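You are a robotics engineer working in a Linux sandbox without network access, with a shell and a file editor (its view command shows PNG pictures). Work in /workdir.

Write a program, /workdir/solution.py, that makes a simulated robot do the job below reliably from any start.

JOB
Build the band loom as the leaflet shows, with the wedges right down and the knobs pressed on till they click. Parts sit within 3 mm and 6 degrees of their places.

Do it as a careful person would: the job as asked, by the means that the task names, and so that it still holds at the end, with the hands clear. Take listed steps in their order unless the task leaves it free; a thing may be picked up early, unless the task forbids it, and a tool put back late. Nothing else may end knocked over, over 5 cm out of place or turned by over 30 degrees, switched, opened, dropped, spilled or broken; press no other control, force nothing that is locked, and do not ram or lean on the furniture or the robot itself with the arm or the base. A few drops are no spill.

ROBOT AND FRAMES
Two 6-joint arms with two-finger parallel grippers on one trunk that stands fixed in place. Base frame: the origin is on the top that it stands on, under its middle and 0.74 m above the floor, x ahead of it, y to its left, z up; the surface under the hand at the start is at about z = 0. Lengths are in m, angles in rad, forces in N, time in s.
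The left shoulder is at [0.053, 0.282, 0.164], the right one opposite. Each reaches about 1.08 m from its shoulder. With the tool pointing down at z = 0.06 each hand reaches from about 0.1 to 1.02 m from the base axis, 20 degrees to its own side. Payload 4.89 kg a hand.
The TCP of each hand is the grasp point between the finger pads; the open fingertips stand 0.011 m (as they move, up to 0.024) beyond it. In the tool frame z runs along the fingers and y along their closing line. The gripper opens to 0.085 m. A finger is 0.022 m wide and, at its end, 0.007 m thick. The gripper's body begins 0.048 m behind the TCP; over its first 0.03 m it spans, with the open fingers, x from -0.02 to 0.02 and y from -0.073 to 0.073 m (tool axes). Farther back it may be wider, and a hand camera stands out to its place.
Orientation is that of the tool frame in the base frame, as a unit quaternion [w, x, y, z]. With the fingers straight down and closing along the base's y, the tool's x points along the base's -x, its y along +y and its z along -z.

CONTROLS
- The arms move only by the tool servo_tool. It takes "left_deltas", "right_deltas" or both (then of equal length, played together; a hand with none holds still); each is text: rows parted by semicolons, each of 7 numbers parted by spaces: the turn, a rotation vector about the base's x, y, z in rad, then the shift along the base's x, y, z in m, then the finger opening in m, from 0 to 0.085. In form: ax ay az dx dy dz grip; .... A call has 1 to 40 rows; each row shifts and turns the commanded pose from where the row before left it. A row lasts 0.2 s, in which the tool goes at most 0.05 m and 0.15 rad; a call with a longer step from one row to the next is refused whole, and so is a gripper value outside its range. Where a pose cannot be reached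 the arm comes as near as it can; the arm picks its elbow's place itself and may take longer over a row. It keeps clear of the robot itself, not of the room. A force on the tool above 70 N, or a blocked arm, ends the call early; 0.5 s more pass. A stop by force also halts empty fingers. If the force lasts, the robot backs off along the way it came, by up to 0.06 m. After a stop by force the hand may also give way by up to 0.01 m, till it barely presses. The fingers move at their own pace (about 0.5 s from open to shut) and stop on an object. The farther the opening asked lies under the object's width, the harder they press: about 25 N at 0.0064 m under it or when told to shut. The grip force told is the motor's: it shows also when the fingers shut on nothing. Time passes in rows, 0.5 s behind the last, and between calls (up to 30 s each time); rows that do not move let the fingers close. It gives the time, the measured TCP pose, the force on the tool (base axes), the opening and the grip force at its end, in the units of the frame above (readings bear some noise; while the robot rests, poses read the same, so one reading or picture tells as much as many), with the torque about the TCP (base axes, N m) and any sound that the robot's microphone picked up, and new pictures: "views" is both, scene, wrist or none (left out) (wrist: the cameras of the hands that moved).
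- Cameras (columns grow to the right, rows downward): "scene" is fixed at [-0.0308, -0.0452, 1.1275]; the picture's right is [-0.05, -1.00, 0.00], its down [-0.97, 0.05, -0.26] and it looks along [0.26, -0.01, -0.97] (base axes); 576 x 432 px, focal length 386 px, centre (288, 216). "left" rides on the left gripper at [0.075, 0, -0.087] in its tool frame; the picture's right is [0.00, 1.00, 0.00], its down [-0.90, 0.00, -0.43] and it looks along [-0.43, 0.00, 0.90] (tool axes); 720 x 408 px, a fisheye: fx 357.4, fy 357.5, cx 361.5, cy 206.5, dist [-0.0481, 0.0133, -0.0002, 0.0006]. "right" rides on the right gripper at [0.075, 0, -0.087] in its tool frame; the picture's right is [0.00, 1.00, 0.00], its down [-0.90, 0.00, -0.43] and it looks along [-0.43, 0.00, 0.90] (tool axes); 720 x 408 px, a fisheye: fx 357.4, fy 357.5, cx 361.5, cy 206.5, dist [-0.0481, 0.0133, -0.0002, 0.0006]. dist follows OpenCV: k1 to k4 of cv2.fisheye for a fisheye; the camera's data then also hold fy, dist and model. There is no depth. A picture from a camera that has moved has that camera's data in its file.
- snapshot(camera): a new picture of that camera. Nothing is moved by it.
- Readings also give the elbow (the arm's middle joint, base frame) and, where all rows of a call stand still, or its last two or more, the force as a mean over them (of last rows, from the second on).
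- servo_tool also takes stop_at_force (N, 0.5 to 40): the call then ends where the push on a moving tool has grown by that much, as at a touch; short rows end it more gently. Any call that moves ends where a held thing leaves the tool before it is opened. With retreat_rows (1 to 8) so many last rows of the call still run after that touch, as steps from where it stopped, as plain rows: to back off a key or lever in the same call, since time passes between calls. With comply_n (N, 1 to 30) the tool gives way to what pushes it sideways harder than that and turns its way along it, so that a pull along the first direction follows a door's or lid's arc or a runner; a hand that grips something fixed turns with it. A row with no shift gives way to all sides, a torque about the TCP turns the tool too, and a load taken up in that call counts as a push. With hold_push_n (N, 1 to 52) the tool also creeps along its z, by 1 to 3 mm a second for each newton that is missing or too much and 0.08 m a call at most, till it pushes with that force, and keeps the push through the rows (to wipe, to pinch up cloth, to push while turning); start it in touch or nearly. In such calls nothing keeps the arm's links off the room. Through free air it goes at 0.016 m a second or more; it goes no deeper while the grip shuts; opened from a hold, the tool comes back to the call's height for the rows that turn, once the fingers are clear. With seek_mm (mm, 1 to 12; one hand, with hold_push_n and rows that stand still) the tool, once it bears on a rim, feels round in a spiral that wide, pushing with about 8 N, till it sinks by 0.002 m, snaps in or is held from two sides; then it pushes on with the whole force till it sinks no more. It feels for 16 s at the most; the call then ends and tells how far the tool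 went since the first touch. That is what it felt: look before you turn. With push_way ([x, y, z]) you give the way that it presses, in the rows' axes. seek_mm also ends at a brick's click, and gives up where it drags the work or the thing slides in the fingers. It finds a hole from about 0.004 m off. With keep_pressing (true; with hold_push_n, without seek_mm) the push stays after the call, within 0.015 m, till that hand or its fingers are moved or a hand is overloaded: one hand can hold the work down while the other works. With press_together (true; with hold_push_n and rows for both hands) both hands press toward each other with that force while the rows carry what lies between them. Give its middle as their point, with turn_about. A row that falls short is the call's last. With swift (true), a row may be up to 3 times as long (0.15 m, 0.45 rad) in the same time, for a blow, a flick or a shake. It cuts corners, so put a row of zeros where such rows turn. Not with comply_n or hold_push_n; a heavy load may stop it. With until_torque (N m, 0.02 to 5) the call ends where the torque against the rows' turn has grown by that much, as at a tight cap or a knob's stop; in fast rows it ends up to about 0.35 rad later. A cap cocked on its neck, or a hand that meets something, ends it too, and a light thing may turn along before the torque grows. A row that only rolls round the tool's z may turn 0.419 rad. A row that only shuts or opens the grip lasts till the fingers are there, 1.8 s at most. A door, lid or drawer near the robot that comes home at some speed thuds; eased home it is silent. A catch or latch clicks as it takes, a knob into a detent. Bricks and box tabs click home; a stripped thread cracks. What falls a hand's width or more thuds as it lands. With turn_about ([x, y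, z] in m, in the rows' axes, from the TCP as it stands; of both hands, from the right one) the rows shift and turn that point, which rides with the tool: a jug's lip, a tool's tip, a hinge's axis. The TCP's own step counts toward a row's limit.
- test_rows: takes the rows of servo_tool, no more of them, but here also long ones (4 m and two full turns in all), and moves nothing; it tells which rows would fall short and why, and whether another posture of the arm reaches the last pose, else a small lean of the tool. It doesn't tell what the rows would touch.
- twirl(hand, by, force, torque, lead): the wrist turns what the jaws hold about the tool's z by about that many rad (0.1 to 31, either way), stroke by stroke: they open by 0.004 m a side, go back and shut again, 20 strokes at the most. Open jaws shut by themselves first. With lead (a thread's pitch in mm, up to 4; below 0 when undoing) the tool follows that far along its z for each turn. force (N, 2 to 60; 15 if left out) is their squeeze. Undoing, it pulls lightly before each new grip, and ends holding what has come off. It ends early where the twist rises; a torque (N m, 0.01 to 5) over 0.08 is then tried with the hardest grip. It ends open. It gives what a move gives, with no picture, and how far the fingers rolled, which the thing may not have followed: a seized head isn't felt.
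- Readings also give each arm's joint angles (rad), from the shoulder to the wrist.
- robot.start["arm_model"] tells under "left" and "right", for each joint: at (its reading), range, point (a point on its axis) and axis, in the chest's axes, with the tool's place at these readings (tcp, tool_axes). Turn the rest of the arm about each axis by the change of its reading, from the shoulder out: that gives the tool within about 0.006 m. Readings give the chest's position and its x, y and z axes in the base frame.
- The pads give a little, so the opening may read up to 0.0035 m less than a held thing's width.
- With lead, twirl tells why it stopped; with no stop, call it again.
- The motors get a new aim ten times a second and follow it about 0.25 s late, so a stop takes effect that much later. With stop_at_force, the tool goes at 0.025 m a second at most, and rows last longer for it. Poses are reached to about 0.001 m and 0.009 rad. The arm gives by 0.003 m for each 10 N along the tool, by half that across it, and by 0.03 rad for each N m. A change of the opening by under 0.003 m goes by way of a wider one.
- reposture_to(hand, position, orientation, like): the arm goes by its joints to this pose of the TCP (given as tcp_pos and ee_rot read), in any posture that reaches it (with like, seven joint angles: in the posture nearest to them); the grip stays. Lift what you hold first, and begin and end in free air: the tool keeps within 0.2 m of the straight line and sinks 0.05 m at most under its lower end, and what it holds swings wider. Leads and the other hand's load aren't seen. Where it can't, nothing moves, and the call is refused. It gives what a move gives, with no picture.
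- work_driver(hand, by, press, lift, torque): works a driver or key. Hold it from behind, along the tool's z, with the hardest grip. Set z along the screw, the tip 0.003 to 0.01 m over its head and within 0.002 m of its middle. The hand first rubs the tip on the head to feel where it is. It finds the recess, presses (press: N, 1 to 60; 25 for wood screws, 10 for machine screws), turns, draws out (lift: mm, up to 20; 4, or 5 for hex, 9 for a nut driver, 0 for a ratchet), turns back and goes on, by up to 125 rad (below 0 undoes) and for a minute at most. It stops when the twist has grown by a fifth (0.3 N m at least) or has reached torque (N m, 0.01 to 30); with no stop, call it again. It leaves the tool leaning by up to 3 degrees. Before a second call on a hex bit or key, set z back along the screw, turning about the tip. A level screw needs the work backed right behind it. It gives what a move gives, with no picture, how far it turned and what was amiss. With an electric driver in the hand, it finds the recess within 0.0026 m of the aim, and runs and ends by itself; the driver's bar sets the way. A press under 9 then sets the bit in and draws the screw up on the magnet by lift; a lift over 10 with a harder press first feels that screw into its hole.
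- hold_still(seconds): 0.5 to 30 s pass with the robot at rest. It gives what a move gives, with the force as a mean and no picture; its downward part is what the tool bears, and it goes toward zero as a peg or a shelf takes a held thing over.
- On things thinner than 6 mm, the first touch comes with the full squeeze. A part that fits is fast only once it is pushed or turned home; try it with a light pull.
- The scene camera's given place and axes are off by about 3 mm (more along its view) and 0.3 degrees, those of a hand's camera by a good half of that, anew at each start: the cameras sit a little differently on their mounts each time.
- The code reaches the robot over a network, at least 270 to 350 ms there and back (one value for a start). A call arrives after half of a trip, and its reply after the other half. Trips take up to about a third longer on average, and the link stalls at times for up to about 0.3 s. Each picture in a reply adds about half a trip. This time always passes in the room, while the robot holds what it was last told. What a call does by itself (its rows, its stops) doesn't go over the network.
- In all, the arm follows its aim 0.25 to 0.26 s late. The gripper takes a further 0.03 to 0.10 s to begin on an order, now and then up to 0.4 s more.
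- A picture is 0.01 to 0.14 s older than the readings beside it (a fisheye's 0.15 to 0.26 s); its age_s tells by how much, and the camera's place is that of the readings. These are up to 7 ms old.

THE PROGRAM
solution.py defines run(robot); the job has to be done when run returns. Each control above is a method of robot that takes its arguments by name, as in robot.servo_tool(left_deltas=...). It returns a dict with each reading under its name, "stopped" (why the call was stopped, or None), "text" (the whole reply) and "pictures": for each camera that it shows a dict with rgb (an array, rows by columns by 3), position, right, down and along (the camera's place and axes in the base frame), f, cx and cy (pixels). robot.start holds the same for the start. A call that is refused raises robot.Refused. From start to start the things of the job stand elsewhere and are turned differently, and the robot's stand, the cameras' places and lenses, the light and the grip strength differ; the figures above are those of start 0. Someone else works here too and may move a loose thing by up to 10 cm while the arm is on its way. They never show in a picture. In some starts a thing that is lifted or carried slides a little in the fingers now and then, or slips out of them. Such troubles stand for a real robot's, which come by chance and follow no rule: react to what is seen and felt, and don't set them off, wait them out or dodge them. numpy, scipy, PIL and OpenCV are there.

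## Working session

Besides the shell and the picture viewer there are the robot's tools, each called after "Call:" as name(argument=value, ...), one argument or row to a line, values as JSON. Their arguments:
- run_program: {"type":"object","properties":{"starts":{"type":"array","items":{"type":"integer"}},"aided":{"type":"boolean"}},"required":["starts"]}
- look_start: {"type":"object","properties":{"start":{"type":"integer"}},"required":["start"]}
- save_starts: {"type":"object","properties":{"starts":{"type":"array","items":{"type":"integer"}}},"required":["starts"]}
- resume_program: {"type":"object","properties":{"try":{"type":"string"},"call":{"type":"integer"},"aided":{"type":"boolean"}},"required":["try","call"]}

Start 0 reads:
t: 0.0
left_tcp_pos: [0.6526, 0.2556, 0.3038]
left_ee_rot: [0.0, 0.0, 1.0, 0.0]
left_ft_force: [-0.5, -0.7, 0.4]
left_ft_torque: [0.01, -0.02, 0.02]
left_width: 0.0854
left_gripper_force: 0.0
left_joint angles: [0.051, 0.26, 0.0, 1.384, 1.644, 1.571, 0.051]
left_elbow: [0.1702, 0.4068, 0.5754]
right_tcp_pos: [0.4909, -0.2712, 0.2987]
right_ee_rot: [0.0, 0.0, 1.0, 0.0]
right_ft_force: [-0.1, 0.3, -0.5]
right_ft_torque: [0.0, -0.04, 0.03]
right_width: 0.0852
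right_gripper_force: 0.1
right_joint angles: [0.033, -0.126, 0.0, 1.813, 1.686, 1.571, 0.035]
right_elbow: [0.0042, -0.416, 0.5877]
chest position: [0.0, 0.0001, 0.164]
chest axes: [[1.0, -0.0002, 0.0], [0.0002, 1.0, 0.0], [0.0, 0.0, 1.0]]
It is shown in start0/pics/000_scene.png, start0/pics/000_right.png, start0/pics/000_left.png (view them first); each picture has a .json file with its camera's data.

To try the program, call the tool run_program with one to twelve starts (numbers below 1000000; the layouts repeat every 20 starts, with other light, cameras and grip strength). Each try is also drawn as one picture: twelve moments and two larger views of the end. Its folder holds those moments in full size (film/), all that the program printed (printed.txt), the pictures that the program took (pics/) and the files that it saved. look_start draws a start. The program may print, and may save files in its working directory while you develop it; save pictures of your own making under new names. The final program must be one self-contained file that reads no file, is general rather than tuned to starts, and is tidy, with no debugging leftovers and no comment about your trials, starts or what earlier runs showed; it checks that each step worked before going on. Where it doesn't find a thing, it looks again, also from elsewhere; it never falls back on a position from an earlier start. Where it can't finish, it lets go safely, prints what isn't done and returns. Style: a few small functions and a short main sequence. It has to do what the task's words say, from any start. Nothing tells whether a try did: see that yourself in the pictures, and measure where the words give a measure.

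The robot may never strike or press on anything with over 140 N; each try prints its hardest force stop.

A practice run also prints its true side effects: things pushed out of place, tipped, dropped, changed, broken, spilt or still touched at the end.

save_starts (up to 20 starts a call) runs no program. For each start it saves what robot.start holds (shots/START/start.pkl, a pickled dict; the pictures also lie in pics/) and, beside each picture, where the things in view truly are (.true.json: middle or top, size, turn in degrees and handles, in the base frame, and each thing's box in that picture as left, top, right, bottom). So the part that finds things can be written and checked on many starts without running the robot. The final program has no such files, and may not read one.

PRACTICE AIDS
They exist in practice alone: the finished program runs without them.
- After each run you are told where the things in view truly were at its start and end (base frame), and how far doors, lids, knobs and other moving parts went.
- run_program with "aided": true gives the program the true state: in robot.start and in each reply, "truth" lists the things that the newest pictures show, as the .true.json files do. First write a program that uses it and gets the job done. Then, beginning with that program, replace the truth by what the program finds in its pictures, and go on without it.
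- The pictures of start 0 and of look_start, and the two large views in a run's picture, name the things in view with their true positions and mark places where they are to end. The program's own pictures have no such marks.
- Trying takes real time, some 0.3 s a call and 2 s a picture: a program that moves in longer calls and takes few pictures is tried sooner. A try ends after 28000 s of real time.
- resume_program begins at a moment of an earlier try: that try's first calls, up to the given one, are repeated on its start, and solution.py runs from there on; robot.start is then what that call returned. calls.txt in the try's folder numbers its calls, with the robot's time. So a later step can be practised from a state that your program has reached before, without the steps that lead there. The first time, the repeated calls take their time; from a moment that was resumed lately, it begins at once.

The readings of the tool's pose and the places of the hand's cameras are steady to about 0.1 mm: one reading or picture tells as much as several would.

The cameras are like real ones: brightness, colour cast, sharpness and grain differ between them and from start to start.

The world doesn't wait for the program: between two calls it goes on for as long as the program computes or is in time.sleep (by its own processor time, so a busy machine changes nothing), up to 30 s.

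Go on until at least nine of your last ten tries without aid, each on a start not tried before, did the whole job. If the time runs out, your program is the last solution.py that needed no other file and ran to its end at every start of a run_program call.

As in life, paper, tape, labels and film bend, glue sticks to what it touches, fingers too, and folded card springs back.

```bash
cd /workdir; ls -laR . | head -60; cat start0/pics/*.json | head -150; nproc; free -g; python3 -V; pip list 2>/dev/null
```

```text
.:
total 16
drwxr-xr-x  4 agent agent 4096 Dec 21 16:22 .
drwxr-xr-x 22 root  root  4096 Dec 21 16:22 ..
drwxr-xr-x  2 agent agent 4096 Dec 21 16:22 pics
drwxr-xr-x  3 agent agent 4096 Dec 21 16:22 start0

./pics:
total 8
drwxr-xr-x 2 agent agent 4096 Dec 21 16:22 .
drwxr-xr-x 4 agent agent 4096 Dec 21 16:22 ..

./start0:
total 12
drwxr-xr-x 3 agent agent 4096 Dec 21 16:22 .
drwxr-xr-x 4 agent agent 4096 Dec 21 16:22 ..
drwxr-xr-x 2 agent agent 4096 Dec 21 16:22 pics

./start0/pics:
total 1080
drwxr-xr-x 2 agent agent   4096 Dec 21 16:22 .
drwxr-xr-x 3 agent agent   4096 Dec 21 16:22 ..
-rw-r--r-- 1 agent agent    268 Jan  1  1970 000_left.json
-rw-r--r-- 1 agent agent 342374 Jan  1  1970 000_left.png
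-rw-r--r-- 1 agent agent    272 Jan  1  1970 000_right.json
-rw-r--r-- 1 agent agent 388670 Jan  1  1970 000_right.png
-rw-r--r-- 1 agent agent    201 Jan  1  1970 000_scene.json
-rw-r--r-- 1 agent agent 350517 Jan  1  1970 000_scene.png
{"position": [0.5777, 0.2547, 0.3919], "right": [-0.0009, 1.0, 0.0005], "down": [0.9028, 0.0006, 0.43], "along": [0.43, 0.0008, -0.9028], "f": 357.4, "cx": 361.5, "cy": 206.5, "fy": 357.5, "dist": [-0.0481, 0.0133, -0.0002, 0.0006], "model": "fisheye", "age_s": 0.219}{"position": [0.416, -0.2728, 0.3866], "right": [-0.0003, 1.0, 0.0012], "down": [0.9027, -0.0001, 0.4302], "along": [0.4302, 0.0012, -0.9027], "f": 357.4, "cx": 361.5, "cy": 206.5, "fy": 357.5, "dist": [-0.0481, 0.0133, -0.0002, 0.0006], "model": "fisheye", "age_s": 0.17}{"position": [-0.0308, -0.0452, 1.1275], "right": [-0.0492, -0.9988, 0.0], "down": [-0.9652, 0.0475, -0.2572], "along": [0.2569, -0.0126, -0.9664], "f": 385.8, "cx": 288.0, "cy": 216.0, "age_s": 0.076}2
               total        used        free      shared  buff/cache   available
Mem:               3           0           3           0           0           3
Swap:              0           0           0
Python 3.13.15
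```

View /workdir/start0/pics/000_scene.png

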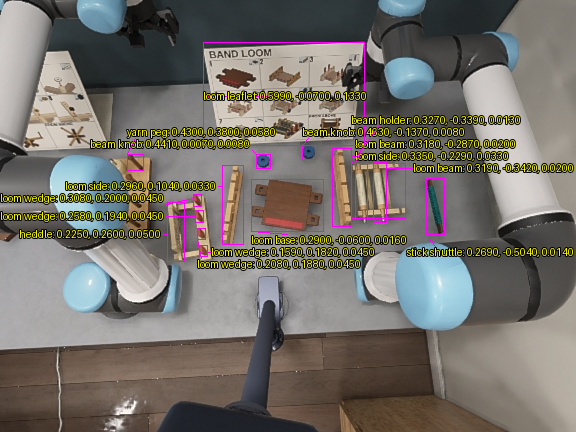

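View /workdir/start0/pics/000_left.png

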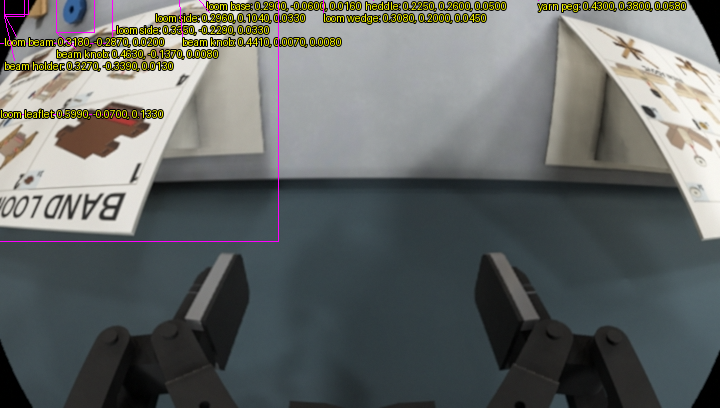

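View /workdir/start0/pics/000_right.png

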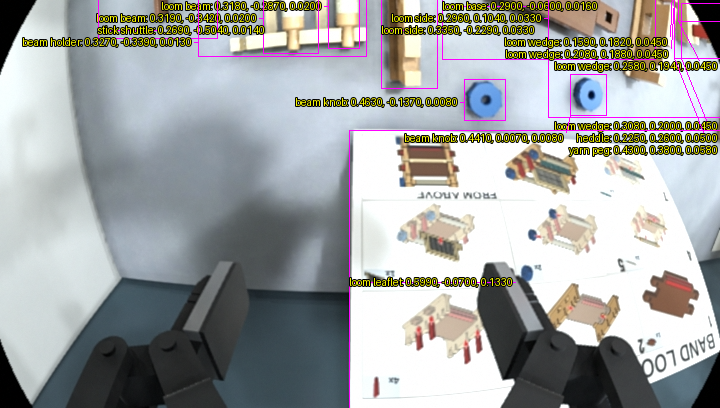

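Call:
save_starts(
  starts=[0,1,2,3,4,5,6,7,8,9,10,11,12,13,14,15,16,17,18,19],
)

```text
shots/0: start.pkl, pics/000_scene.true.json, pics/000_right.true.json, pics/000_left.true.json
shots/1: start.pkl, pics/000_scene.true.json, pics/000_right.true.json, pics/000_left.true.json
shots/2: start.pkl, pics/000_scene.true.json, pics/000_right.true.json, pics/000_left.true.json
shots/3: start.pkl, pics/000_scene.true.json, pics/000_right.true.json, pics/000_left.true.json
shots/4: start.pkl, pics/000_scene.true.json, pics/000_right.true.json, pics/000_left.true.json
shots/5: start.pkl, pics/000_scene.true.json, pics/000_right.true.json, pics/000_left.true.json
shots/6: start.pkl, pics/000_scene.true.json, pics/000_right.true.json, pics/000_left.true.json
shots/7: start.pkl, pics/000_scene.true.json, pics/000_right.true.json, pics/000_left.true.json
shots/8: start.pkl, pics/000_scene.true.json, pics/000_right.true.json, pics/000_left.true.json
shots/9: start.pkl, pics/000_scene.true.json, pics/000_right.true.json, pics/000_left.true.json
shots/10: start.pkl, pics/000_scene.true.json, pics/000_right.true.json, pics/000_left.true.json
shots/11: start.pkl, pics/000_scene.true.json, pics/000_right.true.json, pics/000_left.true.json
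shots/12: start.pkl, pics/000_scene.true.json, pics/000_right.true.json, pics/000_left.true.json
shots/13: start.pkl, pics/000_scene.true.json, pics/000_right.true.json, pics/000_left.true.json
shots/14: start.pkl, pics/000_scene.true.json, pics/000_right.true.json, pics/000_left.true.json
shots/15: start.pkl, pics/000_scene.true.json, pics/000_right.true.json, pics/000_left.true.json
shots/16: start.pkl, pics/000_scene.true.json, pics/000_right.true.json, pics/000_left.true.json
shots/17: start.pkl, pics/000_scene.true.json, pics/000_right.true.json, pics/000_left.true.json
shots/18: start.pkl, pics/000_scene.true.json, pics/000_right.true.json, pics/000_left.true.json
shots/19: start.pkl, pics/000_scene.true.json, pics/000_right.true.json, pics/000_left.true.json
```

```bash
cd /workdir; python3 -c "
import numpy, scipy, cv2, PIL; print(numpy.__version__, scipy.__version__, cv2.__version__, PIL.__version__)"; python3 -c "import matplotlib; print(matplotlib.__version__)"; ls -R shots | head -40; which gcc cc
```

```text
2.3.5 1.16.1 4.12.0 12.3.0
shots:
0
1
10
11
12
13
14
15
16
17
18
19
2
3
4
5
6
7
8
9

shots/0:
pics
start.pkl

shots/0/pics:
000_left.json
000_left.png
000_left.true.json
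000_right.json
000_right.png
000_right.true.json
000_scene.json
000_scene.png
000_scene.true.json

shots/1:
pics
start.pklTraceback (most recent call last):
  File "<string>", line 1, in <module>
    import matplotlib; print(matplotlib.__version__)
    ^^^^^^^^^^^^^^^^^
ModuleNotFoundError: No module named 'matplotlib'
which: no gcc in (/usr/local/sbin:/usr/local/bin:/usr/sbin:/usr/bin:/sbin:/bin)
which: no cc in (/usr/local/sbin:/usr/local/bin:/usr/sbin:/usr/bin:/sbin:/bin)
```

```bash
cd /workdir; python3 -c "
import json,pickle
d=json.load(open('shots/0/pics/000_scene.true.json'))
print(type(d))
for t in (d if isinstance(d,list) else d.items()): print(t)
s=pickle.load(open('shots/0/start.pkl','rb'))
for k,v in s.items():
    if k!='pictures': print(k,':',v)
print({k:{a:(b if a!='rgb' else b.shape) for a,b in v.items()} for k,v in s['pictures'].items()})
"
python3 -c "
from PIL import Image
for b in range(2):
    W=Image.new('RGB',(576*3,300*4))
    for i in range(10):
        im=Image.open(f'/workdir/shots/{b*10+i}/pics/000_scene.png').crop((0,20,576,320))
        W.paste(im,((i%3)*576,(i//3)*300))
    W.save(f'/workdir/m{b}.png')
"
```

```text
<class 'dict'>
('time_s', 0.0)
('things', [{'name': 'loom base', 'centre': [0.29, -0.06, 0.016], 'size': [0.202, 0.14, 0.032], 'yaw': -102.0, 'tilt': 0, 'foot_top_z': [0.0, 0.032], 'box': [251, 179, 323, 231]}, {'name': 'loom side', 'centre': [0.296, 0.104, 0.033], 'size': [0.032, 0.224, 0.066], 'yaw': -99.0, 'tilt': 0, 'foot_top_z': [0.0, 0.066], 'box': [222, 165, 243, 244]}, {'name': 'loom side', 'centre': [0.335, -0.229, 0.033], 'size': [0.032, 0.224, 0.066], 'yaw': -88.0, 'tilt': 0, 'foot_top_z': [0.0, 0.066], 'box': [332, 148, 351, 226]}, {'name': 'loom wedge', 'centre': [0.159, 0.182, 0.045], 'size': [0.008, 0.022, 0.078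], 'yaw': -83.0, 'tilt': 0, 'foot_top_z': [0.006, 0.084], 'box': [199, 245, 207, 256]}, {'name': 'loom wedge', 'centre': [0.208, 0.188, 0.045], 'size': [0.008, 0.022, 0.078], 'yaw': -83.0, 'tilt': 0, 'foot_top_z': [0.006, 0.084], 'box': [197, 228, 205, 239]}, {'name': 'loom wedge', 'centre': [0.258, 0.194, 0.045], 'size': [0.008, 0.022, 0.078], 'yaw': -83.0, 'tilt': 0, 'foot_top_z': [0.006, 0.084], 'box': [195, 210, 203, 222]}, {'name': 'loom wedge', 'centre': [0.308, 0.2, 0.045], 'size': [0.008, 0.022, 0.078], 'yaw': -83.0, 'tilt': 0, 'foot_top_z': [0.006, 0.084], 'box': [193, 194, 201, 206]}, {'name': 'heddle', 'centre': [0.225, 0.26, 0.05], 'size': [0.172, 0.014, 0.084], 'yaw': 7.0, 'tilt': 0, 'foot_top_z': [0.008, 0.092], 'box': [167, 202, 184, 261]}, {'name': 'loom beam', 'centre': [0.318, -0.287, 0.02], 'size': [0.022, 0.022, 0.187], 'yaw': -89.0, 'tilt': 90, 'foot_top_z': [0.009, 0.031], 'box': [355, 163, 367, 223]}, {'name': 'loom beam', 'centre': [0.319, -0.342, 0.02], 'size': [0.022, 0.022, 0.187], 'yaw': -89.0, 'tilt': 90, 'foot_top_z': [0.009, 0.031], 'box': [373, 162, 386, 222]}, {'name': 'stick shuttle', 'centre': [0.269, -0.504, 0.014], 'size': [0.17, 0.011, 0.027], 'yaw': 4.0, 'tilt': 0, 'foot_top_z': [0.0, 0.027], 'box': [426, 178, 444, 234]}, {'name': 'beam knob', 'centre': [0.441, 0.007, 0.008], 'size': [0.04, 0.04, 0.016], 'yaw': -9.0, 'tilt': 0, 'foot_top_z': [0.0, 0.016], 'box': [256, 154, 270, 168]}, {'name': 'beam knob', 'centre': [0.463, -0.137, 0.008], 'size': [0.04, 0.04, 0.016], 'yaw': -81.0, 'tilt': 0, 'foot_top_z': [0.0, 0.016], 'box': [302, 145, 315, 159]}, {'name': 'loom leaflet', 'centre': [0.599, -0.07, 0.133], 'size': [0.42, 0.193, 0.265], 'yaw': -90.0, 'tilt': 0, 'foot_top_z': [0.0, 0.265], 'box': [203, 42, 364, 145]}, {'name': 'beam holder',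 'centre': [0.327, -0.339, 0.013], 'size': [0.14, 0.159, 0.025], 'yaw': -89.0, 'tilt': 0, 'foot_top_z': [0.0, 0.025], 'box': [351, 163, 405, 218]}, {'name': 'yarn peg', 'centre': [0.43, 0.38, 0.058], 'size': [0.018, 0.018, 0.11], 'yaw': -90.0, 'tilt': 0, 'foot_top_z': [0.003, 0.113], 'box': [127, 154, 143, 170]}])
stopped : None
text : t: 0.0
left_tcp_pos: [0.6526, 0.2556, 0.3038]
left_ee_rot: [0.0, 0.0, 1.0, 0.0]
left_ft_force: [-0.5, -0.7, 0.4]
left_ft_torque: [0.01, -0.02, 0.02]
left_width: 0.0854
left_gripper_force: 0.0
left_joint angles: [0.051, 0.26, 0.0, 1.384, 1.644, 1.571, 0.051]
left_elbow: [0.1702, 0.4068, 0.5754]
right_tcp_pos: [0.4909, -0.2712, 0.2987]
right_ee_rot: [0.0, 0.0, 1.0, 0.0]
right_ft_force: [-0.1, 0.3, -0.5]
right_ft_torque: [0.0, -0.04, 0.03]
right_width: 0.0852
right_gripper_force: 0.1
right_joint angles: [0.033, -0.126, 0.0, 1.813, 1.686, 1.571, 0.035]
right_elbow: [0.0042, -0.416, 0.5877]
chest position: [0.0, 0.0001, 0.164]
chest axes: [[1.0, -0.0002, 0.0], [0.0002, 1.0, 0.0], [0.0, 0.0, 1.0]]
t : 0.0
left_tcp_pos : [0.6526, 0.2556, 0.3038]
left_ee_rot : [0.0, 0.0, 1.0, 0.0]
left_ft_force : [-0.5, -0.7, 0.4]
left_ft_torque : [0.01, -0.02, 0.02]
left_width : 0.0854
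left_gripper_force : 0.0
left_joint angles : [0.051, 0.26, 0.0, 1.384, 1.644, 1.571, 0.051]
left_elbow : [0.1702, 0.4068, 0.5754]
right_tcp_pos : [0.4909, -0.2712, 0.2987]
right_ee_rot : [0.0, 0.0, 1.0, 0.0]
right_ft_force : [-0.1, 0.3, -0.5]
right_ft_torque : [0.0, -0.04, 0.03]
right_width : 0.0852
right_gripper_force : 0.1
right_joint angles : [0.033, -0.126, 0.0, 1.813, 1.686, 1.571, 0.035]
right_elbow : [0.0042, -0.416, 0.5877]
chest position : [0.0, 0.0001, 0.164]
chest axes : [[1.0, -0.0002, 0.0], [0.0002, 1.0, 0.0], [0.0, 0.0, 1.0]]
arm_model : {'left': {'at': [0.05096, 0.25988, 0.0, 1.38474, 1.64462, 1.5708, 0.05061], 'range': [[-2.96706, 2.96706], [-1.65806, 1.95477], [0.0, 0.0], [0.03491, 2.86234], [-1.15192, 4.76475], [-2.96706, 2.96706], [-3.05433, 3.05433]], 'point': [[0.06, 0.42, 0.0], [0.053, 0.2822, 0.0], [0.053, 0.2822, 0.0], [0.1687, 0.4075, 0.4108], [0.5591, 0.3876, 0.3819], [0.5527, 0.2607, 0.3819], [0.6525, 0.2556, 0.2818]], 'axis': [[0.0, 0.0, -1.0], [0.0509, 0.9987, 0.0], [0.0, 0.0, 0.0], [0.0509, 0.9987, 0.0], [-0.0509, -0.9987, 0.0], [0.9987, -0.0509, 0.0], [0.0, 0.0001, 1.0]], 'slides': [False, False, False, False, False, False, False], 'tcp': [0.6525, 0.2556, 0.1398], 'tool_axes': [[-1.0, 0.0002, 0.0], [0.0002, 1.0, -0.0001], [0.0, -0.0001, -1.0]]}, 'right': {'at': [0.03386, -0.12654, 0.0, 1.8127, 1.68634, 1.57027, 0.03421], 'range': [[-2.96706, 2.96706], [-1.65806, 1.95477], [0.0, 0.0], [0.03491, 2.86234], [-1.15192, 4.76475], [-2.96706, 2.96706], [-3.05433, 3.05433]], 'point': [[0.06, -0.42, 0.0], [0.0553, -0.2821, 0.0], [0.0553, -0.2821, 0.0], [0.0062, -0.4148, 0.4216], [0.3953, -0.4016, 0.3765], [0.3911, -0.2747, 0.3765], [0.491, -0.2713, 0.2765]], 'axis': [[0.0, 0.0, 1.0], [-0.0338, 0.9994, 0.0], [0.0, 0.0, 0.0], [-0.0338, 0.9994, 0.0], [0.0338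, -0.9994, 0.0], [-0.9994, -0.0338, -0.0003], [0.0002, 0.0005, -1.0]], 'slides': [False, False, False, False, False, False, False], 'tcp': [0.4911, -0.2712, 0.1345], 'tool_axes': [[-1.0, 0.0004, -0.0002], [0.0004, 1.0, 0.0005], [0.0002, 0.0005, -1.0]]}}
{'scene': {'position': array([-0.0308, -0.0452,  1.1275]), 'right': array([-0.0492, -0.9988,  0.    ]), 'down': array([-0.9652,  0.0475, -0.2572]), 'along': array([ 0.2569, -0.0126, -0.9664]), 'f': 385.8, 'cx': 288.0, 'cy': 216.0, 'age_s': 0.076, 'rgb': (432, 576, 3)}, 'right': {'position': array([ 0.416 , -0.2728,  0.3866]), 'right': array([-3.0e-04,  1.0e+00,  1.2e-03]), 'down': array([ 9.027e-01, -1.000e-04,  4.302e-01]), 'along': array([ 0.4302,  0.0012, -0.9027]), 'f': 357.4, 'cx': 361.5, 'cy': 206.5, 'fy': 357.5, 'dist': array([-0.0481,  0.0133, -0.0002,  0.0006]), 'model': 'fisheye', 'age_s': 0.17, 'rgb': (408, 720, 3)}, 'left': {'position': array([0.5777, 0.2547, 0.3919]), 'right': array([-9.e-04,  1.e+00,  5.e-04]), 'down': array([9.028e-01, 6.000e-04, 4.300e-01]), 'along': array([ 4.300e-01,  8.000e-04, -9.028e-01]), 'f': 357.4, 'cx': 361.5, 'cy': 206.5, 'fy': 357.5, 'dist': array([-0.0481,  0.0133, -0.0002,  0.0006]), 'model': 'fisheye', 'age_s': 0.219, 'rgb': (408, 720, 3)}}
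```

View /workdir/m0.png

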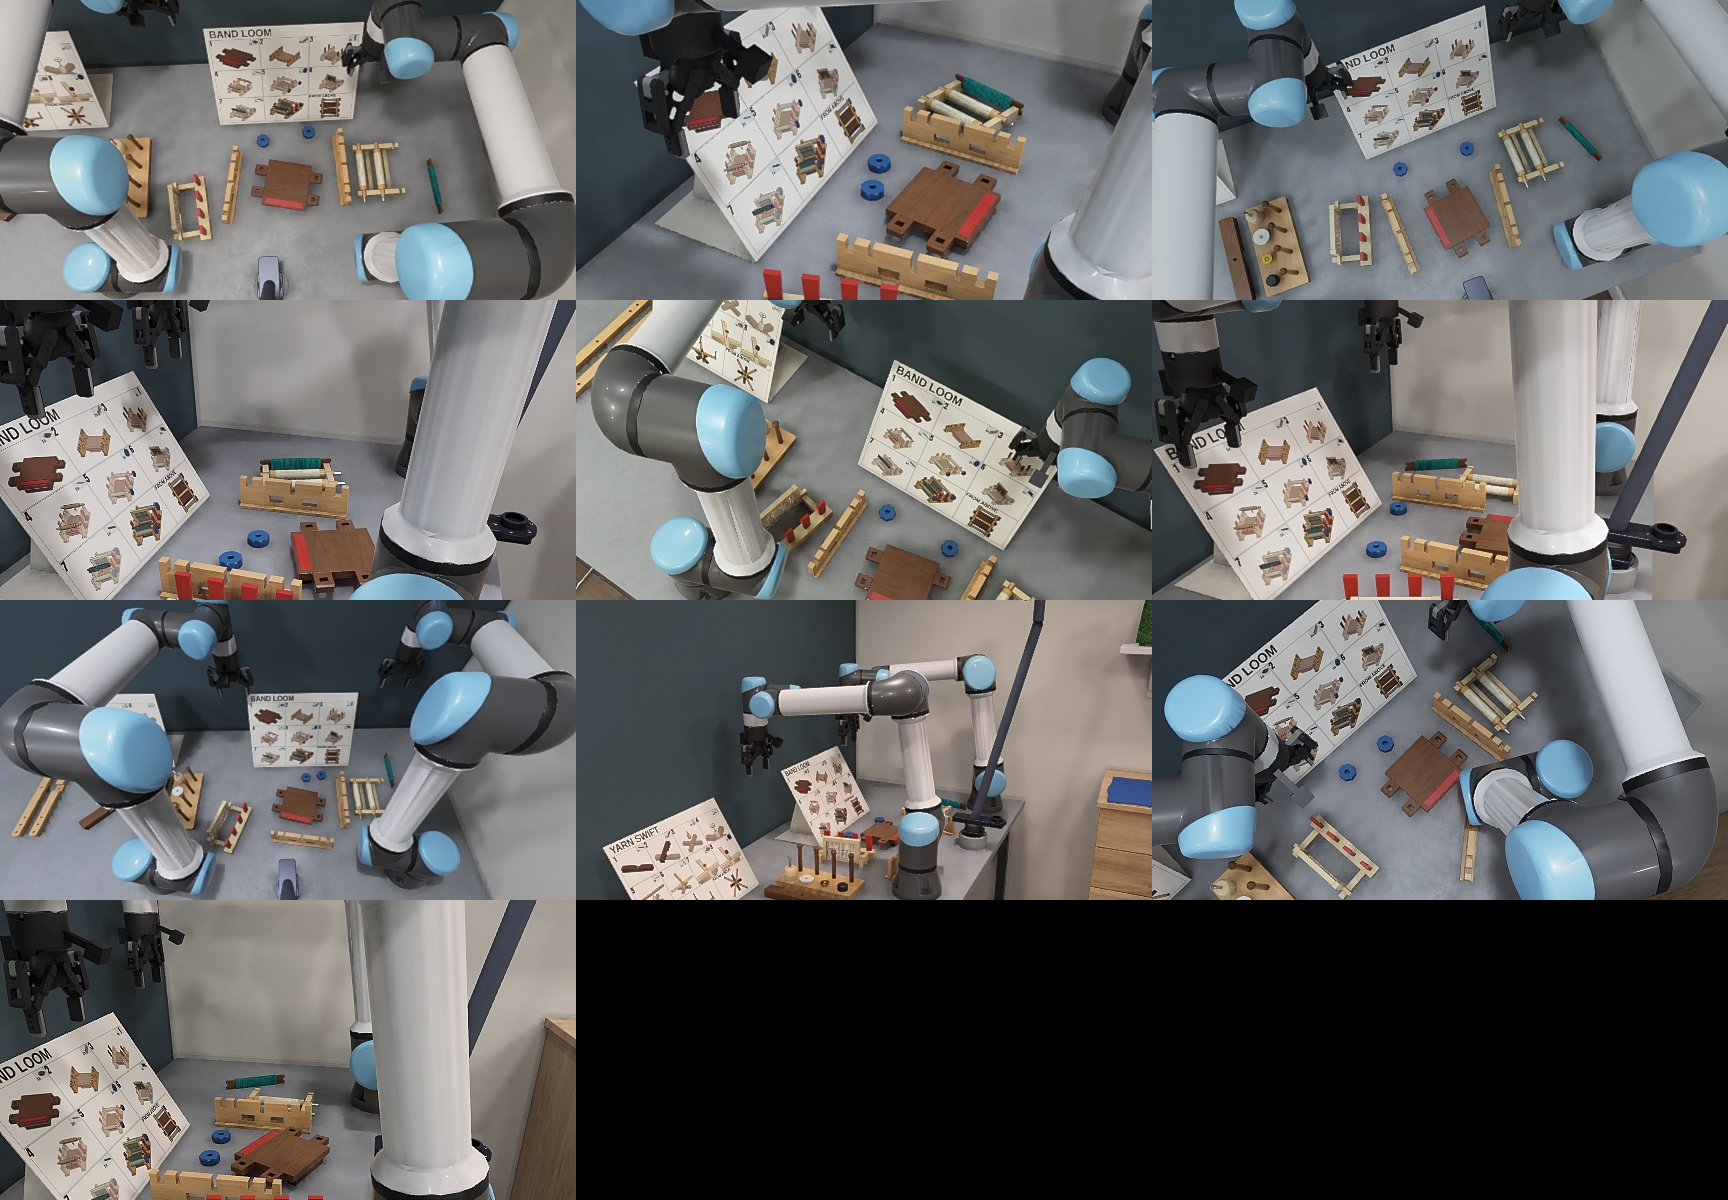

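View /workdir/m1.png

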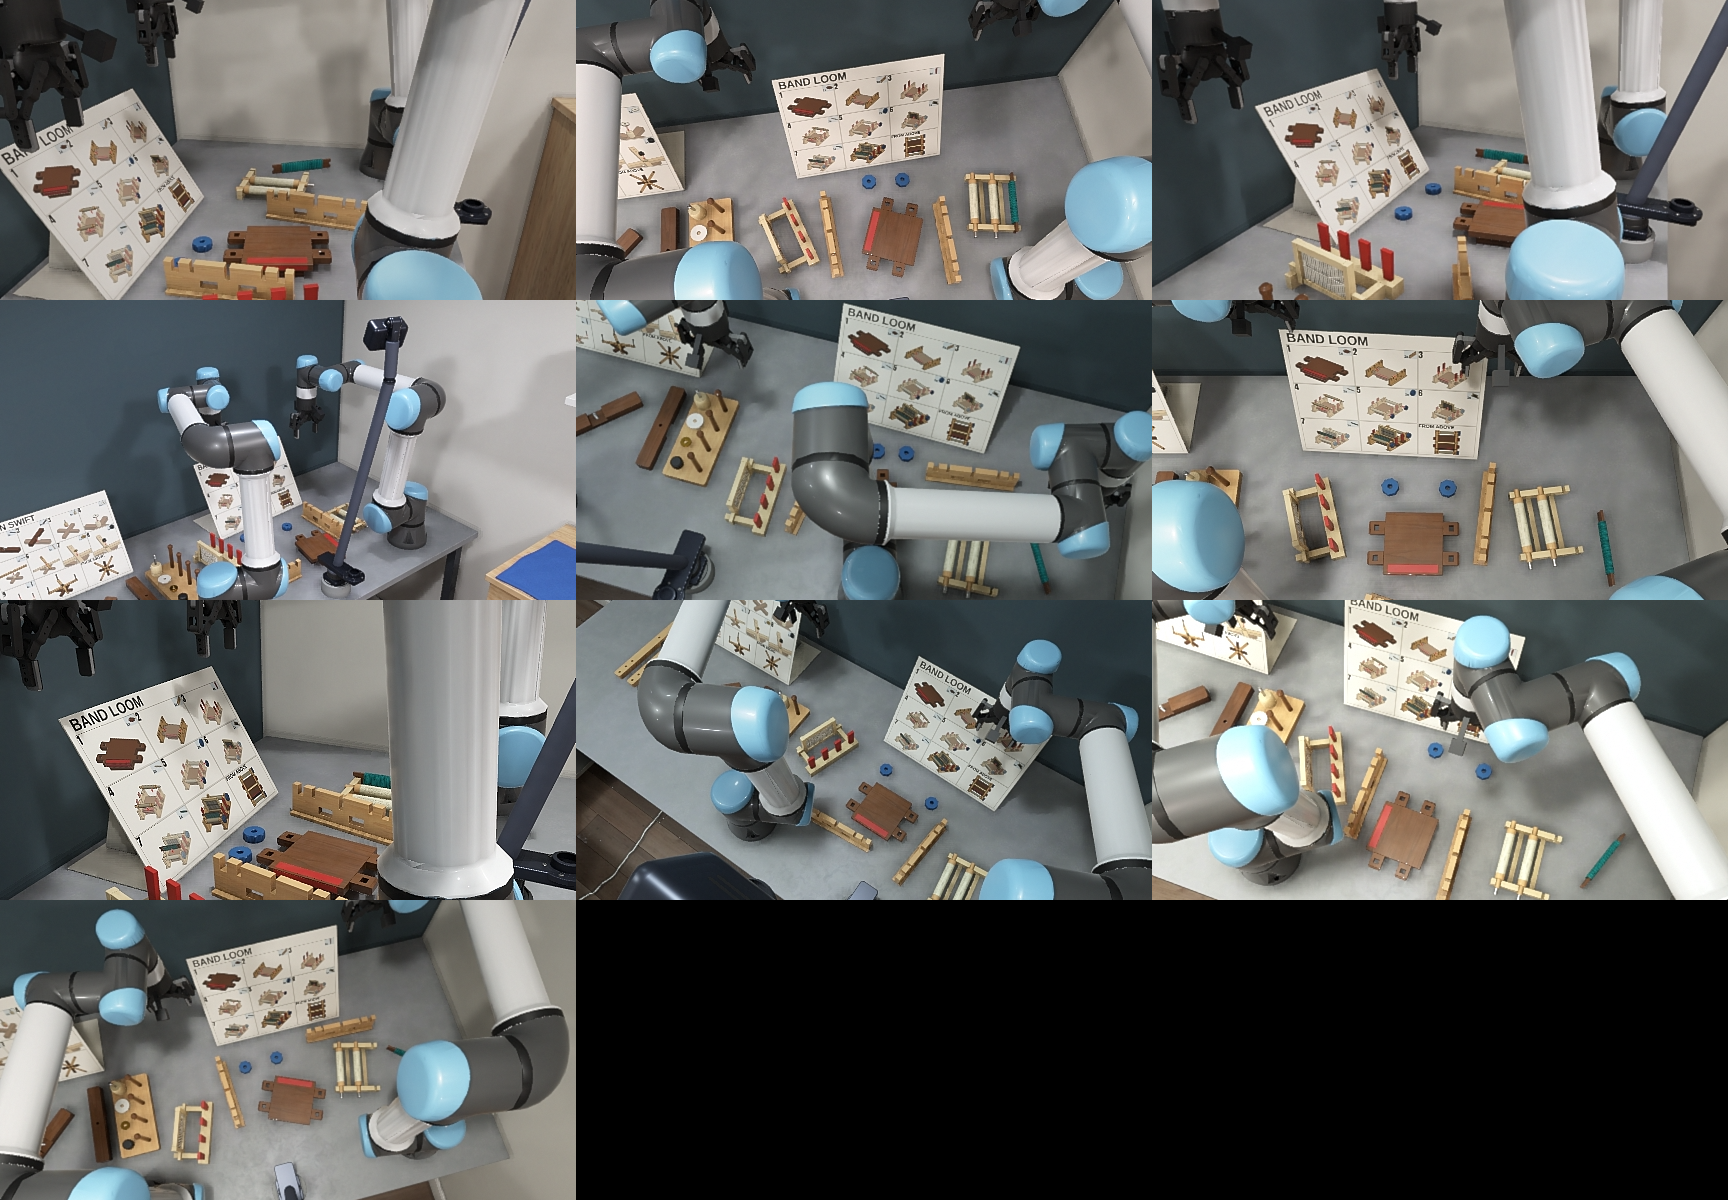

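```bash
cd /workdir; cat > layouts.py <<'E'
import json,pickle,numpy as np
def things(i):
    out=[]
    for c in ('scene','left','right'):
        for t in json.load(open(f'shots/{i}/pics/000_{c}.true.json'))['things']:
            if not any(o['name']==t['name'] and o['centre']==t['centre'] for o in out): out.append(t)
    return out
if __name__=='__main__':
  for i in range(20):
    s=pickle.load(open(f'shots/{i}/start.pkl','rb'))
    print('==',i,'L',s['left_tcp_pos'],s['left_ee_rot'],'R',s['right_tcp_pos'],s['right_ee_rot'],'chest',s['chest position'], 'shoulders',s['arm_model']['left']['point'][0],s['arm_model']['right']['point'][0], 'cam',s['pictures']['scene']['position'])
    by={}
    for t in things(i): by.setdefault(t['name'],[]).append((t['centre'][0],t['centre'][1],int(t['yaw'])))
    print('  ','; '.join(f"{k.replace('loom ','')}:{v if k!='loom wedge' else (v[0],v[-1])}" for k,v in by.items()))
E
python3 layouts.py
```

```text
== 0 L [0.6526, 0.2556, 0.3038] [0.0, 0.0, 1.0, 0.0] R [0.4909, -0.2712, 0.2987] [0.0, 0.0, 1.0, 0.0] chest [0.0, 0.0001, 0.164] shoulders [0.06, 0.42, 0.0] [0.06, -0.42, 0.0] cam [-0.0308 -0.0452  1.1275]
   base:[(0.29, -0.06, -102)]; side:[(0.296, 0.104, -99), (0.335, -0.229, -88)]; wedge:((0.159, 0.182, -83), (0.308, 0.2, -83)); heddle:[(0.225, 0.26, 7)]; beam:[(0.318, -0.287, -89), (0.319, -0.342, -89)]; stick shuttle:[(0.269, -0.504, 4)]; beam knob:[(0.441, 0.007, -9), (0.463, -0.137, -81)]; leaflet:[(0.599, -0.07, -90)]; beam holder:[(0.327, -0.339, -89)]; yarn peg:[(0.43, 0.38, -90)]
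== 1 L [0.5112, 0.3138, 0.2628] [0.0, 0.0, 1.0, 0.0] R [0.612, -0.1535, 0.2831] [0.0, 0.0, 1.0, 0.0] chest [0.0001, 0.0002, 0.164] shoulders [0.06, 0.42, 0.0] [0.06, -0.42, 0.0] cam [0.0841 0.742  0.6418]
   base:[(0.301, 0.045, -95)]; side:[(0.283, 0.209, -82), (0.338, -0.13, -90)]; wedge:((0.283, 0.289, -72), (0.426, 0.335, -72)); heddle:[(0.333, 0.379, 18)]; beam:[(0.378, -0.217, -109), (0.359, -0.269, -109)]; stick shuttle:[(0.35, -0.322, -19)]; beam knob:[(0.427, 0.048, 115), (0.45, -0.024, -94)]; yarn peg:[(0.43, 0.48, -90), (0.37, 0.48, -90)]; wedge holder:[(0.343, 0.348, -72)]
== 2 L [0.5308, 0.1822, 0.3217] [0.0, 0.0, 1.0, 0.0] R [0.5628, -0.3074, 0.2861] [0.0, 0.0, 1.0, 0.0] chest [-0.0003, 0.0002, 0.1641] shoulders [0.06, 0.42, 0.0] [0.06, -0.42, 0.0] cam [0.0813 0.0827 1.0654]
   base:[(0.241, -0.026, -172)]; side:[(0.252, 0.135, -87), (0.225, -0.163, -97)]; wedge:((0.223, 0.242, -105), (0.368, 0.204, -105)); heddle:[(0.313, 0.291, -15)]; beam:[(0.346, -0.245, -90), (0.346, -0.3, -90)]; stick shuttle:[(0.339, -0.45, 19)]; beam knob:[(0.433, 0.076, -81), (0.425, -0.127, 177)]; leaflet:[(0.604, -0.045, -86)]; beam holder:[(0.355, -0.297, -90)]; yarn peg:[(0.43, 0.43, -90)]
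== 3 L [0.5011, 0.2525, 0.3323] [0.0, 0.0, 1.0, 0.0] R [0.5526, -0.0958, 0.3092] [0.001, 0.001, 1.0, 0.001] chest [-0.0, 0.0, 0.1641] shoulders [0.06, 0.42, 0.0] [0.06, -0.42, 0.0] cam [0.0613 0.7619 0.5057]
   base:[(0.193, 0.031, 112)]; side:[(0.325, 0.185, -90), (0.315, -0.138, -87)]; wedge:((0.223, 0.233, -90), (0.373, 0.234, -90)); heddle:[(0.297, 0.303, 0)]; beam:[(0.316, -0.223, -70), (0.335, -0.275, -70)]; stick shuttle:[(0.361, -0.322, 20)]; beam knob:[(0.365, 0.082, -108), (0.343, 0.0, 99)]; leaflet:[(0.602, 0.064, -90)]; yarn peg:[(0.43, 0.48, -90), (0.37, 0.48, -90)]
== 4 L [0.6299, 0.483, 0.2567] [0.0, 0.0, 1.0, 0.0] R [0.5507, -0.1061, 0.289] [0.0, 0.0, 1.0, 0.001] chest [-0.0001, -0.0, 0.1641] shoulders [0.06, 0.42, 0.0] [0.06, -0.42, 0.0] cam [-0.0156 -0.0618  1.1683]
   base:[(0.285, 0.023, -79)]; side:[(0.3, 0.212, -89), (0.325, -0.125, -90)]; wedge:((0.226, 0.295, -102), (0.324, 0.274, -102)); heddle:[(0.265, 0.358, -12)]; beam:[(0.328, -0.183, -96), (0.322, -0.238, -96)]; stick shuttle:[(0.227, -0.397, -168)]; beam knob:[(0.417, 0.145, 180), (0.419, -0.029, -98)]; leaflet:[(0.584, 0.07, -91)]; yarn peg:[(0.43, 0.48, -90), (0.37, 0.48, -90)]; axle post:[(0.43, 0.54, -90)]
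== 5 L [0.5896, 0.2724, 0.2633] [0.0, 0.0, 1.0, 0.0] R [0.5537, -0.2369, 0.3025] [0.0, 0.0, 1.0, 0.0] chest [0.0002, -0.0001, 0.1642] shoulders [0.06, 0.42, 0.0] [0.06, -0.42, 0.0] cam [0.0045 0.819  0.5289]
   base:[(0.183, -0.042, 7)]; side:[(0.246, 0.103, 89), (0.394, -0.17, -86)]; wedge:((0.23, 0.21, -68), (0.369, 0.265, -68)); heddle:[(0.274, 0.303, 22)]; beam:[(0.288, -0.246, -86), (0.291, -0.301, -86)]; stick shuttle:[(0.477, -0.364, 29)]; beam knob:[(0.428, 0.076, -74), (0.464, -0.098, -106)]; leaflet:[(0.613, 0.096, -91)]; yarn peg:[(0.43, 0.43, -90), (0.37, 0.43, -90)]
== 6 L [0.6186, 0.1776, 0.2985] [0.0, 0.0, 1.0, 0.0] R [0.6784, -0.4158, 0.2826] [0.0, 0.0, 1.0, 0.0] chest [-0.0001, -0.0001, 0.1639] shoulders [0.06, 0.42, 0.0] [0.06, -0.42, 0.0] cam [-0.0956 -0.0014  0.8455]
   base:[(0.303, -0.051, -105)]; side:[(0.161, -0.054, -9), (0.321, -0.227, -92)]; wedge:((0.14, 0.206, -110), (0.281, 0.156, -110)); heddle:[(0.234, 0.247, -20)]; beam:[(0.334, -0.29, -91), (0.333, -0.345, -91)]; stick shuttle:[(0.471, -0.453, -2)]; beam knob:[(0.442, -0.088, 158), (0.452, -0.155, 19)]; leaflet:[(0.599, -0.07, -90)]; yarn peg:[(0.43, 0.38, -90), (0.37, 0.38, -90)]
== 7 L [0.6355, 0.3877, 0.3064] [0.0, 0.0, 1.0, 0.0] R [0.549, -0.1154, 0.3056] [0.001, 0.001, 1.0, 0.001] chest [-0.0001, -0.0001, 0.164] shoulders [0.06, 0.42, 0.0] [0.06, -0.42, 0.0] cam [-0.4764  1.9583  0.8379]
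   base:[(0.306, 0.079, -95)]; side:[(0.152, 0.271, 173), (0.195, -0.097, -107)]; wedge:((0.291, 0.258, -81), (0.439, 0.282, -81)); heddle:[(0.355, 0.339, 9)]; beam:[(0.26, -0.193, -99), (0.251, -0.248, -99)]; stick shuttle:[(0.205, -0.373, -14)]; beam knob:[(0.432, 0.12, 24), (0.394, -0.069, 73)]; leaflet:[(0.578, 0.042, -91)]; yarn peg:[(0.43, 0.48, -90)]; axle post:[(0.43, 0.54, -90)]
== 8 L [0.3868, -0.034, 0.3339] [0.0, 0.0, 1.0, 0.0] R [0.39, -0.4666, 0.3163] [0.0, 0.0, 1.0, 0.0] chest [0.0001, -0.0002, 0.1639] shoulders [0.06, 0.42, 0.0] [0.06, -0.42, 0.0] cam [ 0.0578 -0.057   1.0807]
   base:[(0.295, -0.258, -89)]; side:[(0.12, -0.23, 37), (0.294, -0.418, 94)]; wedge:((0.234, -0.01, -87), (0.383, -0.001, -87)); heddle:[(0.305, 0.064, 3)]; beam:[(0.309, -0.48, -94), (0.305, -0.535, -94)]; stick shuttle:[(0.454, -0.661, 173)]; beam knob:[(0.436, -0.134, -168), (0.421, -0.248, -70)]; beam holder:[(0.314, -0.533, -94)]; wedge holder:[(0.306, 0.032, -87)]; yarn peg:[(0.37, 0.18, -90)]
== 9 L [0.55, 0.111, 0.3227] [0.0, 0.0, 1.0, 0.0] R [0.6239, -0.3345, 0.3105] [0.0, 0.0, 1.0, 0.0] chest [0.0002, -0.0001, 0.1641] shoulders [0.06, 0.42, 0.0] [0.06, -0.42, 0.0] cam [0.0928 0.7185 0.4866]
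   base:[(0.249, -0.072, 66)]; side:[(0.332, 0.091, -88), (0.325, -0.225, -90)]; wedge:((0.157, 0.145, -80), (0.305, 0.171, -80)); heddle:[(0.219, 0.227, 10)]; beam:[(0.303, -0.277, -92), (0.301, -0.332, -92)]; stick shuttle:[(0.404, -0.474, -152)]; beam knob:[(0.396, -0.056, -98), (0.401, -0.148, -94)]; leaflet:[(0.579, 0.018, -87)]; yarn peg:[(0.43, 0.38, -90), (0.37, 0.38, -90)]
== 10 L [0.5017, 0.3264, 0.3377] [0.0, 0.0, 1.0, 0.0] R [0.5493, -0.1134, 0.348] [0.0, 0.0, 1.0, 0.0] chest [0.0001, -0.0, 0.1641] shoulders [0.06, 0.42, 0.0] [0.06, -0.42, 0.0] cam [0.1325 0.8182 0.5119]
   base:[(0.278, 0.06, -171)]; side:[(0.338, 0.192, -90), (0.222, -0.091, -97)]; wedge:((0.192, 0.249, -71), (0.333, 0.297, -71)); heddle:[(0.24, 0.339, 19)]; beam:[(0.337, -0.188, -91), (0.336, -0.243, -91)]; stick shuttle:[(0.293, -0.377, 26)]; beam knob:[(0.452, 0.131, 137), (0.436, 0.051, -122)]; leaflet:[(0.609, 0.044, -92)]; yarn peg:[(0.43, 0.48, -90), (0.37, 0.48, -90)]
== 11 L [0.5733, 0.3102, 0.3251] [0.0, 0.0, 1.0, 0.0] R [0.6092, -0.3061, 0.3277] [0.0, 0.0, 1.0, 0.0] chest [-0.0001, 0.0, 0.1637] shoulders [0.06, 0.42, 0.0] [0.06, -0.42, 0.0] cam [0.0188 0.0837 1.0583]
   base:[(0.24, -0.022, 158)]; side:[(0.268, 0.142, -88), (0.207, -0.164, -91)]; wedge:((0.217, 0.199, -72), (0.36, 0.245, -72)); heddle:[(0.267, 0.289, 18)]; beam:[(0.296, -0.26, -100), (0.286, -0.314, -100)]; stick shuttle:[(0.285, -0.368, -10)]; beam knob:[(0.408, 0.016, 84), (0.4, -0.079, -3)]; yarn peg:[(0.38, 0.43, -90), (0.32, 0.43, -90)]; leaflet:[(0.553, 0.011, -88)]
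== 12 L [0.6529, 0.3189, 0.2869] [0.0, 0.0, 1.0, 0.0] R [0.5463, -0.1274, 0.2803] [0.0, 0.0, 1.0, 0.001] chest [-0.0001, 0.0, 0.1639] shoulders [0.06, 0.42, 0.0] [0.06, -0.42, 0.0] cam [0.0165 0.8281 0.4748]
   base:[(0.232, 0.026, 10)]; side:[(0.22, 0.287, 25), (0.29, -0.104, -94)]; wedge:((0.349, 0.303, -100), (0.497, 0.276, -100)); heddle:[(0.435, 0.358, -10)]; beam:[(0.263, -0.179, -94), (0.259, -0.234, -94)]; stick shuttle:[(0.355, -0.36, -178)]; beam knob:[(0.456, 0.057, -60), (0.45, -0.085, -101)]; leaflet:[(0.612, 0.011, -90)]; yarn peg:[(0.43, 0.48, -90)]; wedge holder:[(0.429, 0.326, -100)]
== 13 L [0.5491, 0.1152, 0.3504] [0.0, 0.0, 1.0, 0.0] R [0.4898, -0.2735, 0.3361] [0.0, 0.0, 1.0, 0.001] chest [0.0002, -0.0, 0.1641] shoulders [0.06, 0.42, 0.0] [0.06, -0.42, 0.0] cam [-1.1476  1.1138  1.2414]
   base:[(0.199, -0.102, -10)]; side:[(0.137, 0.157, -179), (0.325, -0.225, -90)]; wedge:((0.29, 0.192, -85), (0.439, 0.206, -85)); heddle:[(0.358, 0.268, 5)]; beam:[(0.284, -0.288, -88), (0.286, -0.343, -88)]; stick shuttle:[(0.221, -0.494, 21)]; beam knob:[(0.44, 0.064, -6), (0.404, -0.11, -115)]; leaflet:[(0.598, -0.065, -87)]; beam holder:[(0.294, -0.34, -88)]; wedge holder:[(0.361, 0.236, -85)]
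== 14 L [0.3886, -0.003, 0.3502] [0.0, 0.0, 1.0, 0.0] R [0.313, -0.7856, 0.2791] [0.0, 0.0, 1.0, 0.0] chest [0.0003, -0.0002, 0.164] shoulders [0.06, 0.42, 0.0] [0.06, -0.42, 0.0] cam [-0.2248 -0.4848  1.3956]
   base:[(0.27, -0.357, -166)]; side:[(0.27, -0.201, -96), (0.419, -0.584, 8)]; wedge:((0.152, -0.117, -88), (0.301, -0.112, -88)); heddle:[(0.224, -0.045, 2)]; beam:[(0.206, -0.58, -87), (0.21, -0.635, -87)]; stick shuttle:[(0.259, -0.786, 26)]; beam knob:[(0.43, -0.336, -72), (0.444, -0.411, 50)]; yarn peg:[(0.37, 0.08, -90), (0.43, 0.08, -90), (0.31, 0.08, -90)]
== 15 L [0.6643, 0.3241, 0.2847] [0.0, 0.0, 1.0, 0.0] R [0.5506, -0.1082, 0.3108] [0.0, 0.0, 1.0, 0.0] chest [-0.0001, 0.0001, 0.164] shoulders [0.06, 0.42, 0.0] [0.06, -0.42, 0.0] cam [ 0.0592 -0.0111  1.0828]
   base:[(0.288, 0.044, -91)]; side:[(0.132, 0.035, 162), (0.354, -0.119, -98)]; wedge:((0.276, 0.215, -75), (0.421, 0.255, -75)); heddle:[(0.33, 0.303, 15)]; beam:[(0.323, -0.203, -83), (0.329, -0.257, -83)]; stick shuttle:[(0.28, -0.387, 3)]; beam knob:[(0.426, 0.102, 58), (0.422, -0.032, 163)]; leaflet:[(0.604, 0.101, -93)]; yarn peg:[(0.43, 0.48, -90)]; beam holder:[(0.338, -0.253, -83)]
== 16 L [0.5662, 0.1811, 0.3407] [0.0, 0.0, 1.0, 0.0] R [0.537, -0.1628, 0.3261] [0.0, 0.0, 1.0, 0.0] chest [-0.0, 0.0, 0.164] shoulders [0.06, 0.42, 0.0] [0.06, -0.42, 0.0] cam [-0.0102  0.7234  0.4898]
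   base:[(0.264, -0.014, 176)]; side:[(0.287, 0.119, -100), (0.293, -0.182, -101)]; wedge:((0.298, 0.246, -108), (0.441, 0.2, -108)); heddle:[(0.391, 0.289, -18)]; beam:[(0.243, -0.271, -90), (0.244, -0.326, -90)]; stick shuttle:[(0.253, -0.379, 0)]; beam knob:[(0.411, 0.004, 172), (0.425, -0.073, 102)]; leaflet:[(0.565, -0.06, -90)]; wedge holder:[(0.381, 0.258, -108)]; yarn peg:[(0.38, 0.43, -90)]
== 17 L [0.5295, 0.518, 0.324] [0.0, 0.0, 1.0, 0.0] R [0.5572, -0.0665, 0.2546] [0.0, 0.0, 1.0, 0.001] chest [0.0, -0.0, 0.1639] shoulders [0.06, 0.42, 0.0] [0.06, -0.42, 0.0] cam [-0.0832 -0.0869  1.124 ]
   base:[(0.291, 0.102, -90)]; side:[(0.173, 0.182, 4), (0.248, -0.06, 84)]; wedge:((0.293, 0.363, -109), (0.435, 0.315, -109)); heddle:[(0.386, 0.405, -19)]; beam:[(0.208, -0.157, -85), (0.212, -0.212, -85)]; stick shuttle:[(0.343, -0.377, -26)]; beam knob:[(0.423, 0.17, -152), (0.404, -0.009, -115)]; leaflet:[(0.597, 0.022, -93)]; yarn peg:[(0.43, 0.53, -90), (0.37, 0.53, -90)]
== 18 L [0.4893, 0.5707, 0.2682] [0.0, 0.0, 1.0, 0.0] R [0.3869, 0.0368, 0.3253] [0.0, 0.0, 1.0, 0.0] chest [0.0002, 0.0, 0.1639] shoulders [0.06, 0.42, 0.0] [0.06, -0.42, 0.0] cam [-9.0000e-04 -3.6200e-02  1.1509e+00]
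   base:[(0.21, 0.129, 179)]; side:[(0.277, 0.253, -89), (0.2, -0.008, 93)]; wedge:((0.253, 0.315, -63), (0.388, 0.382, -63)); heddle:[(0.289, 0.411, 27)]; beam:[(0.241, -0.122, -87), (0.243, -0.177, -87)]; stick shuttle:[(0.313, -0.349, 158)]; beam knob:[(0.452, 0.13, -56), (0.437, -0.007, 168)]; yarn peg:[(0.43, 0.53, -90), (0.37, 0.53, -90)]; axle post:[(0.43, 0.59, -90)]
== 19 L [0.5313, 0.1809, 0.2694] [0.0, 0.0, 1.0, 0.0] R [0.5959, -0.3602, 0.3286] [0.001, 0.0, 1.0, -0.002] chest [-0.0, 0.0001, 0.164] shoulders [0.06, 0.42, 0.0] [0.06, -0.42, 0.0] cam [ 0.0255 -0.0072  1.1076]
   base:[(0.26, -0.076, 67)]; side:[(0.332, 0.109, 94), (0.452, -0.287, 178)]; wedge:((0.157, 0.227, -106), (0.302, 0.187, -106)); heddle:[(0.248, 0.274, -16)]; beam:[(0.319, -0.251, -104), (0.306, -0.304, -104)]; stick shuttle:[(0.303, -0.488, 51)]; beam knob:[(0.407, 0.043, -176), (0.413, -0.063, -91)]; yarn peg:[(0.43, 0.38, -90), (0.37, 0.38, -90)]; leaflet:[(0.599, -0.093, -90)]
```

Call:
look_start(
  start=15,
)

```text
t: 0.0
left_tcp_pos: [0.6643, 0.3241, 0.2847]
left_ee_rot: [0.0, 0.0, 1.0, 0.0]
left_ft_force: [0.3, -0.3, -0.2]
left_ft_torque: [-0.01, -0.01, -0.01]
left_width: 0.0852
left_gripper_force: 0.1
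left_joint angles: [-0.063, 0.257, 0.0, 1.438, 1.695, 1.571, -0.065]
left_elbow: [0.1678, 0.4212, 0.5773]
right_tcp_pos: [0.5506, -0.1082, 0.3108]
right_ee_rot: [0.0, 0.0, 1.0, 0.0]
right_ft_force: [0.0, 0.6, 0.2]
right_ft_torque: [0.01, 0.0, 0.02]
right_width: 0.0851
right_gripper_force: 0.1
right_joint angles: [0.333, 0.176, 0.0, 1.47, 1.646, 1.571, 0.333]
right_elbow: [0.1278, -0.3893, 0.5828]
chest position: [-0.0001, 0.0001, 0.164]
chest axes: [[1.0, 0.0, 0.0], [0.0, 1.0, 0.0], [0.0, 0.0, 1.0]]
pictures: runs/002_start15/pics/000_scene.png, runs/002_start15/pics/000_right.png, runs/002_start15/pics/000_left.png
```

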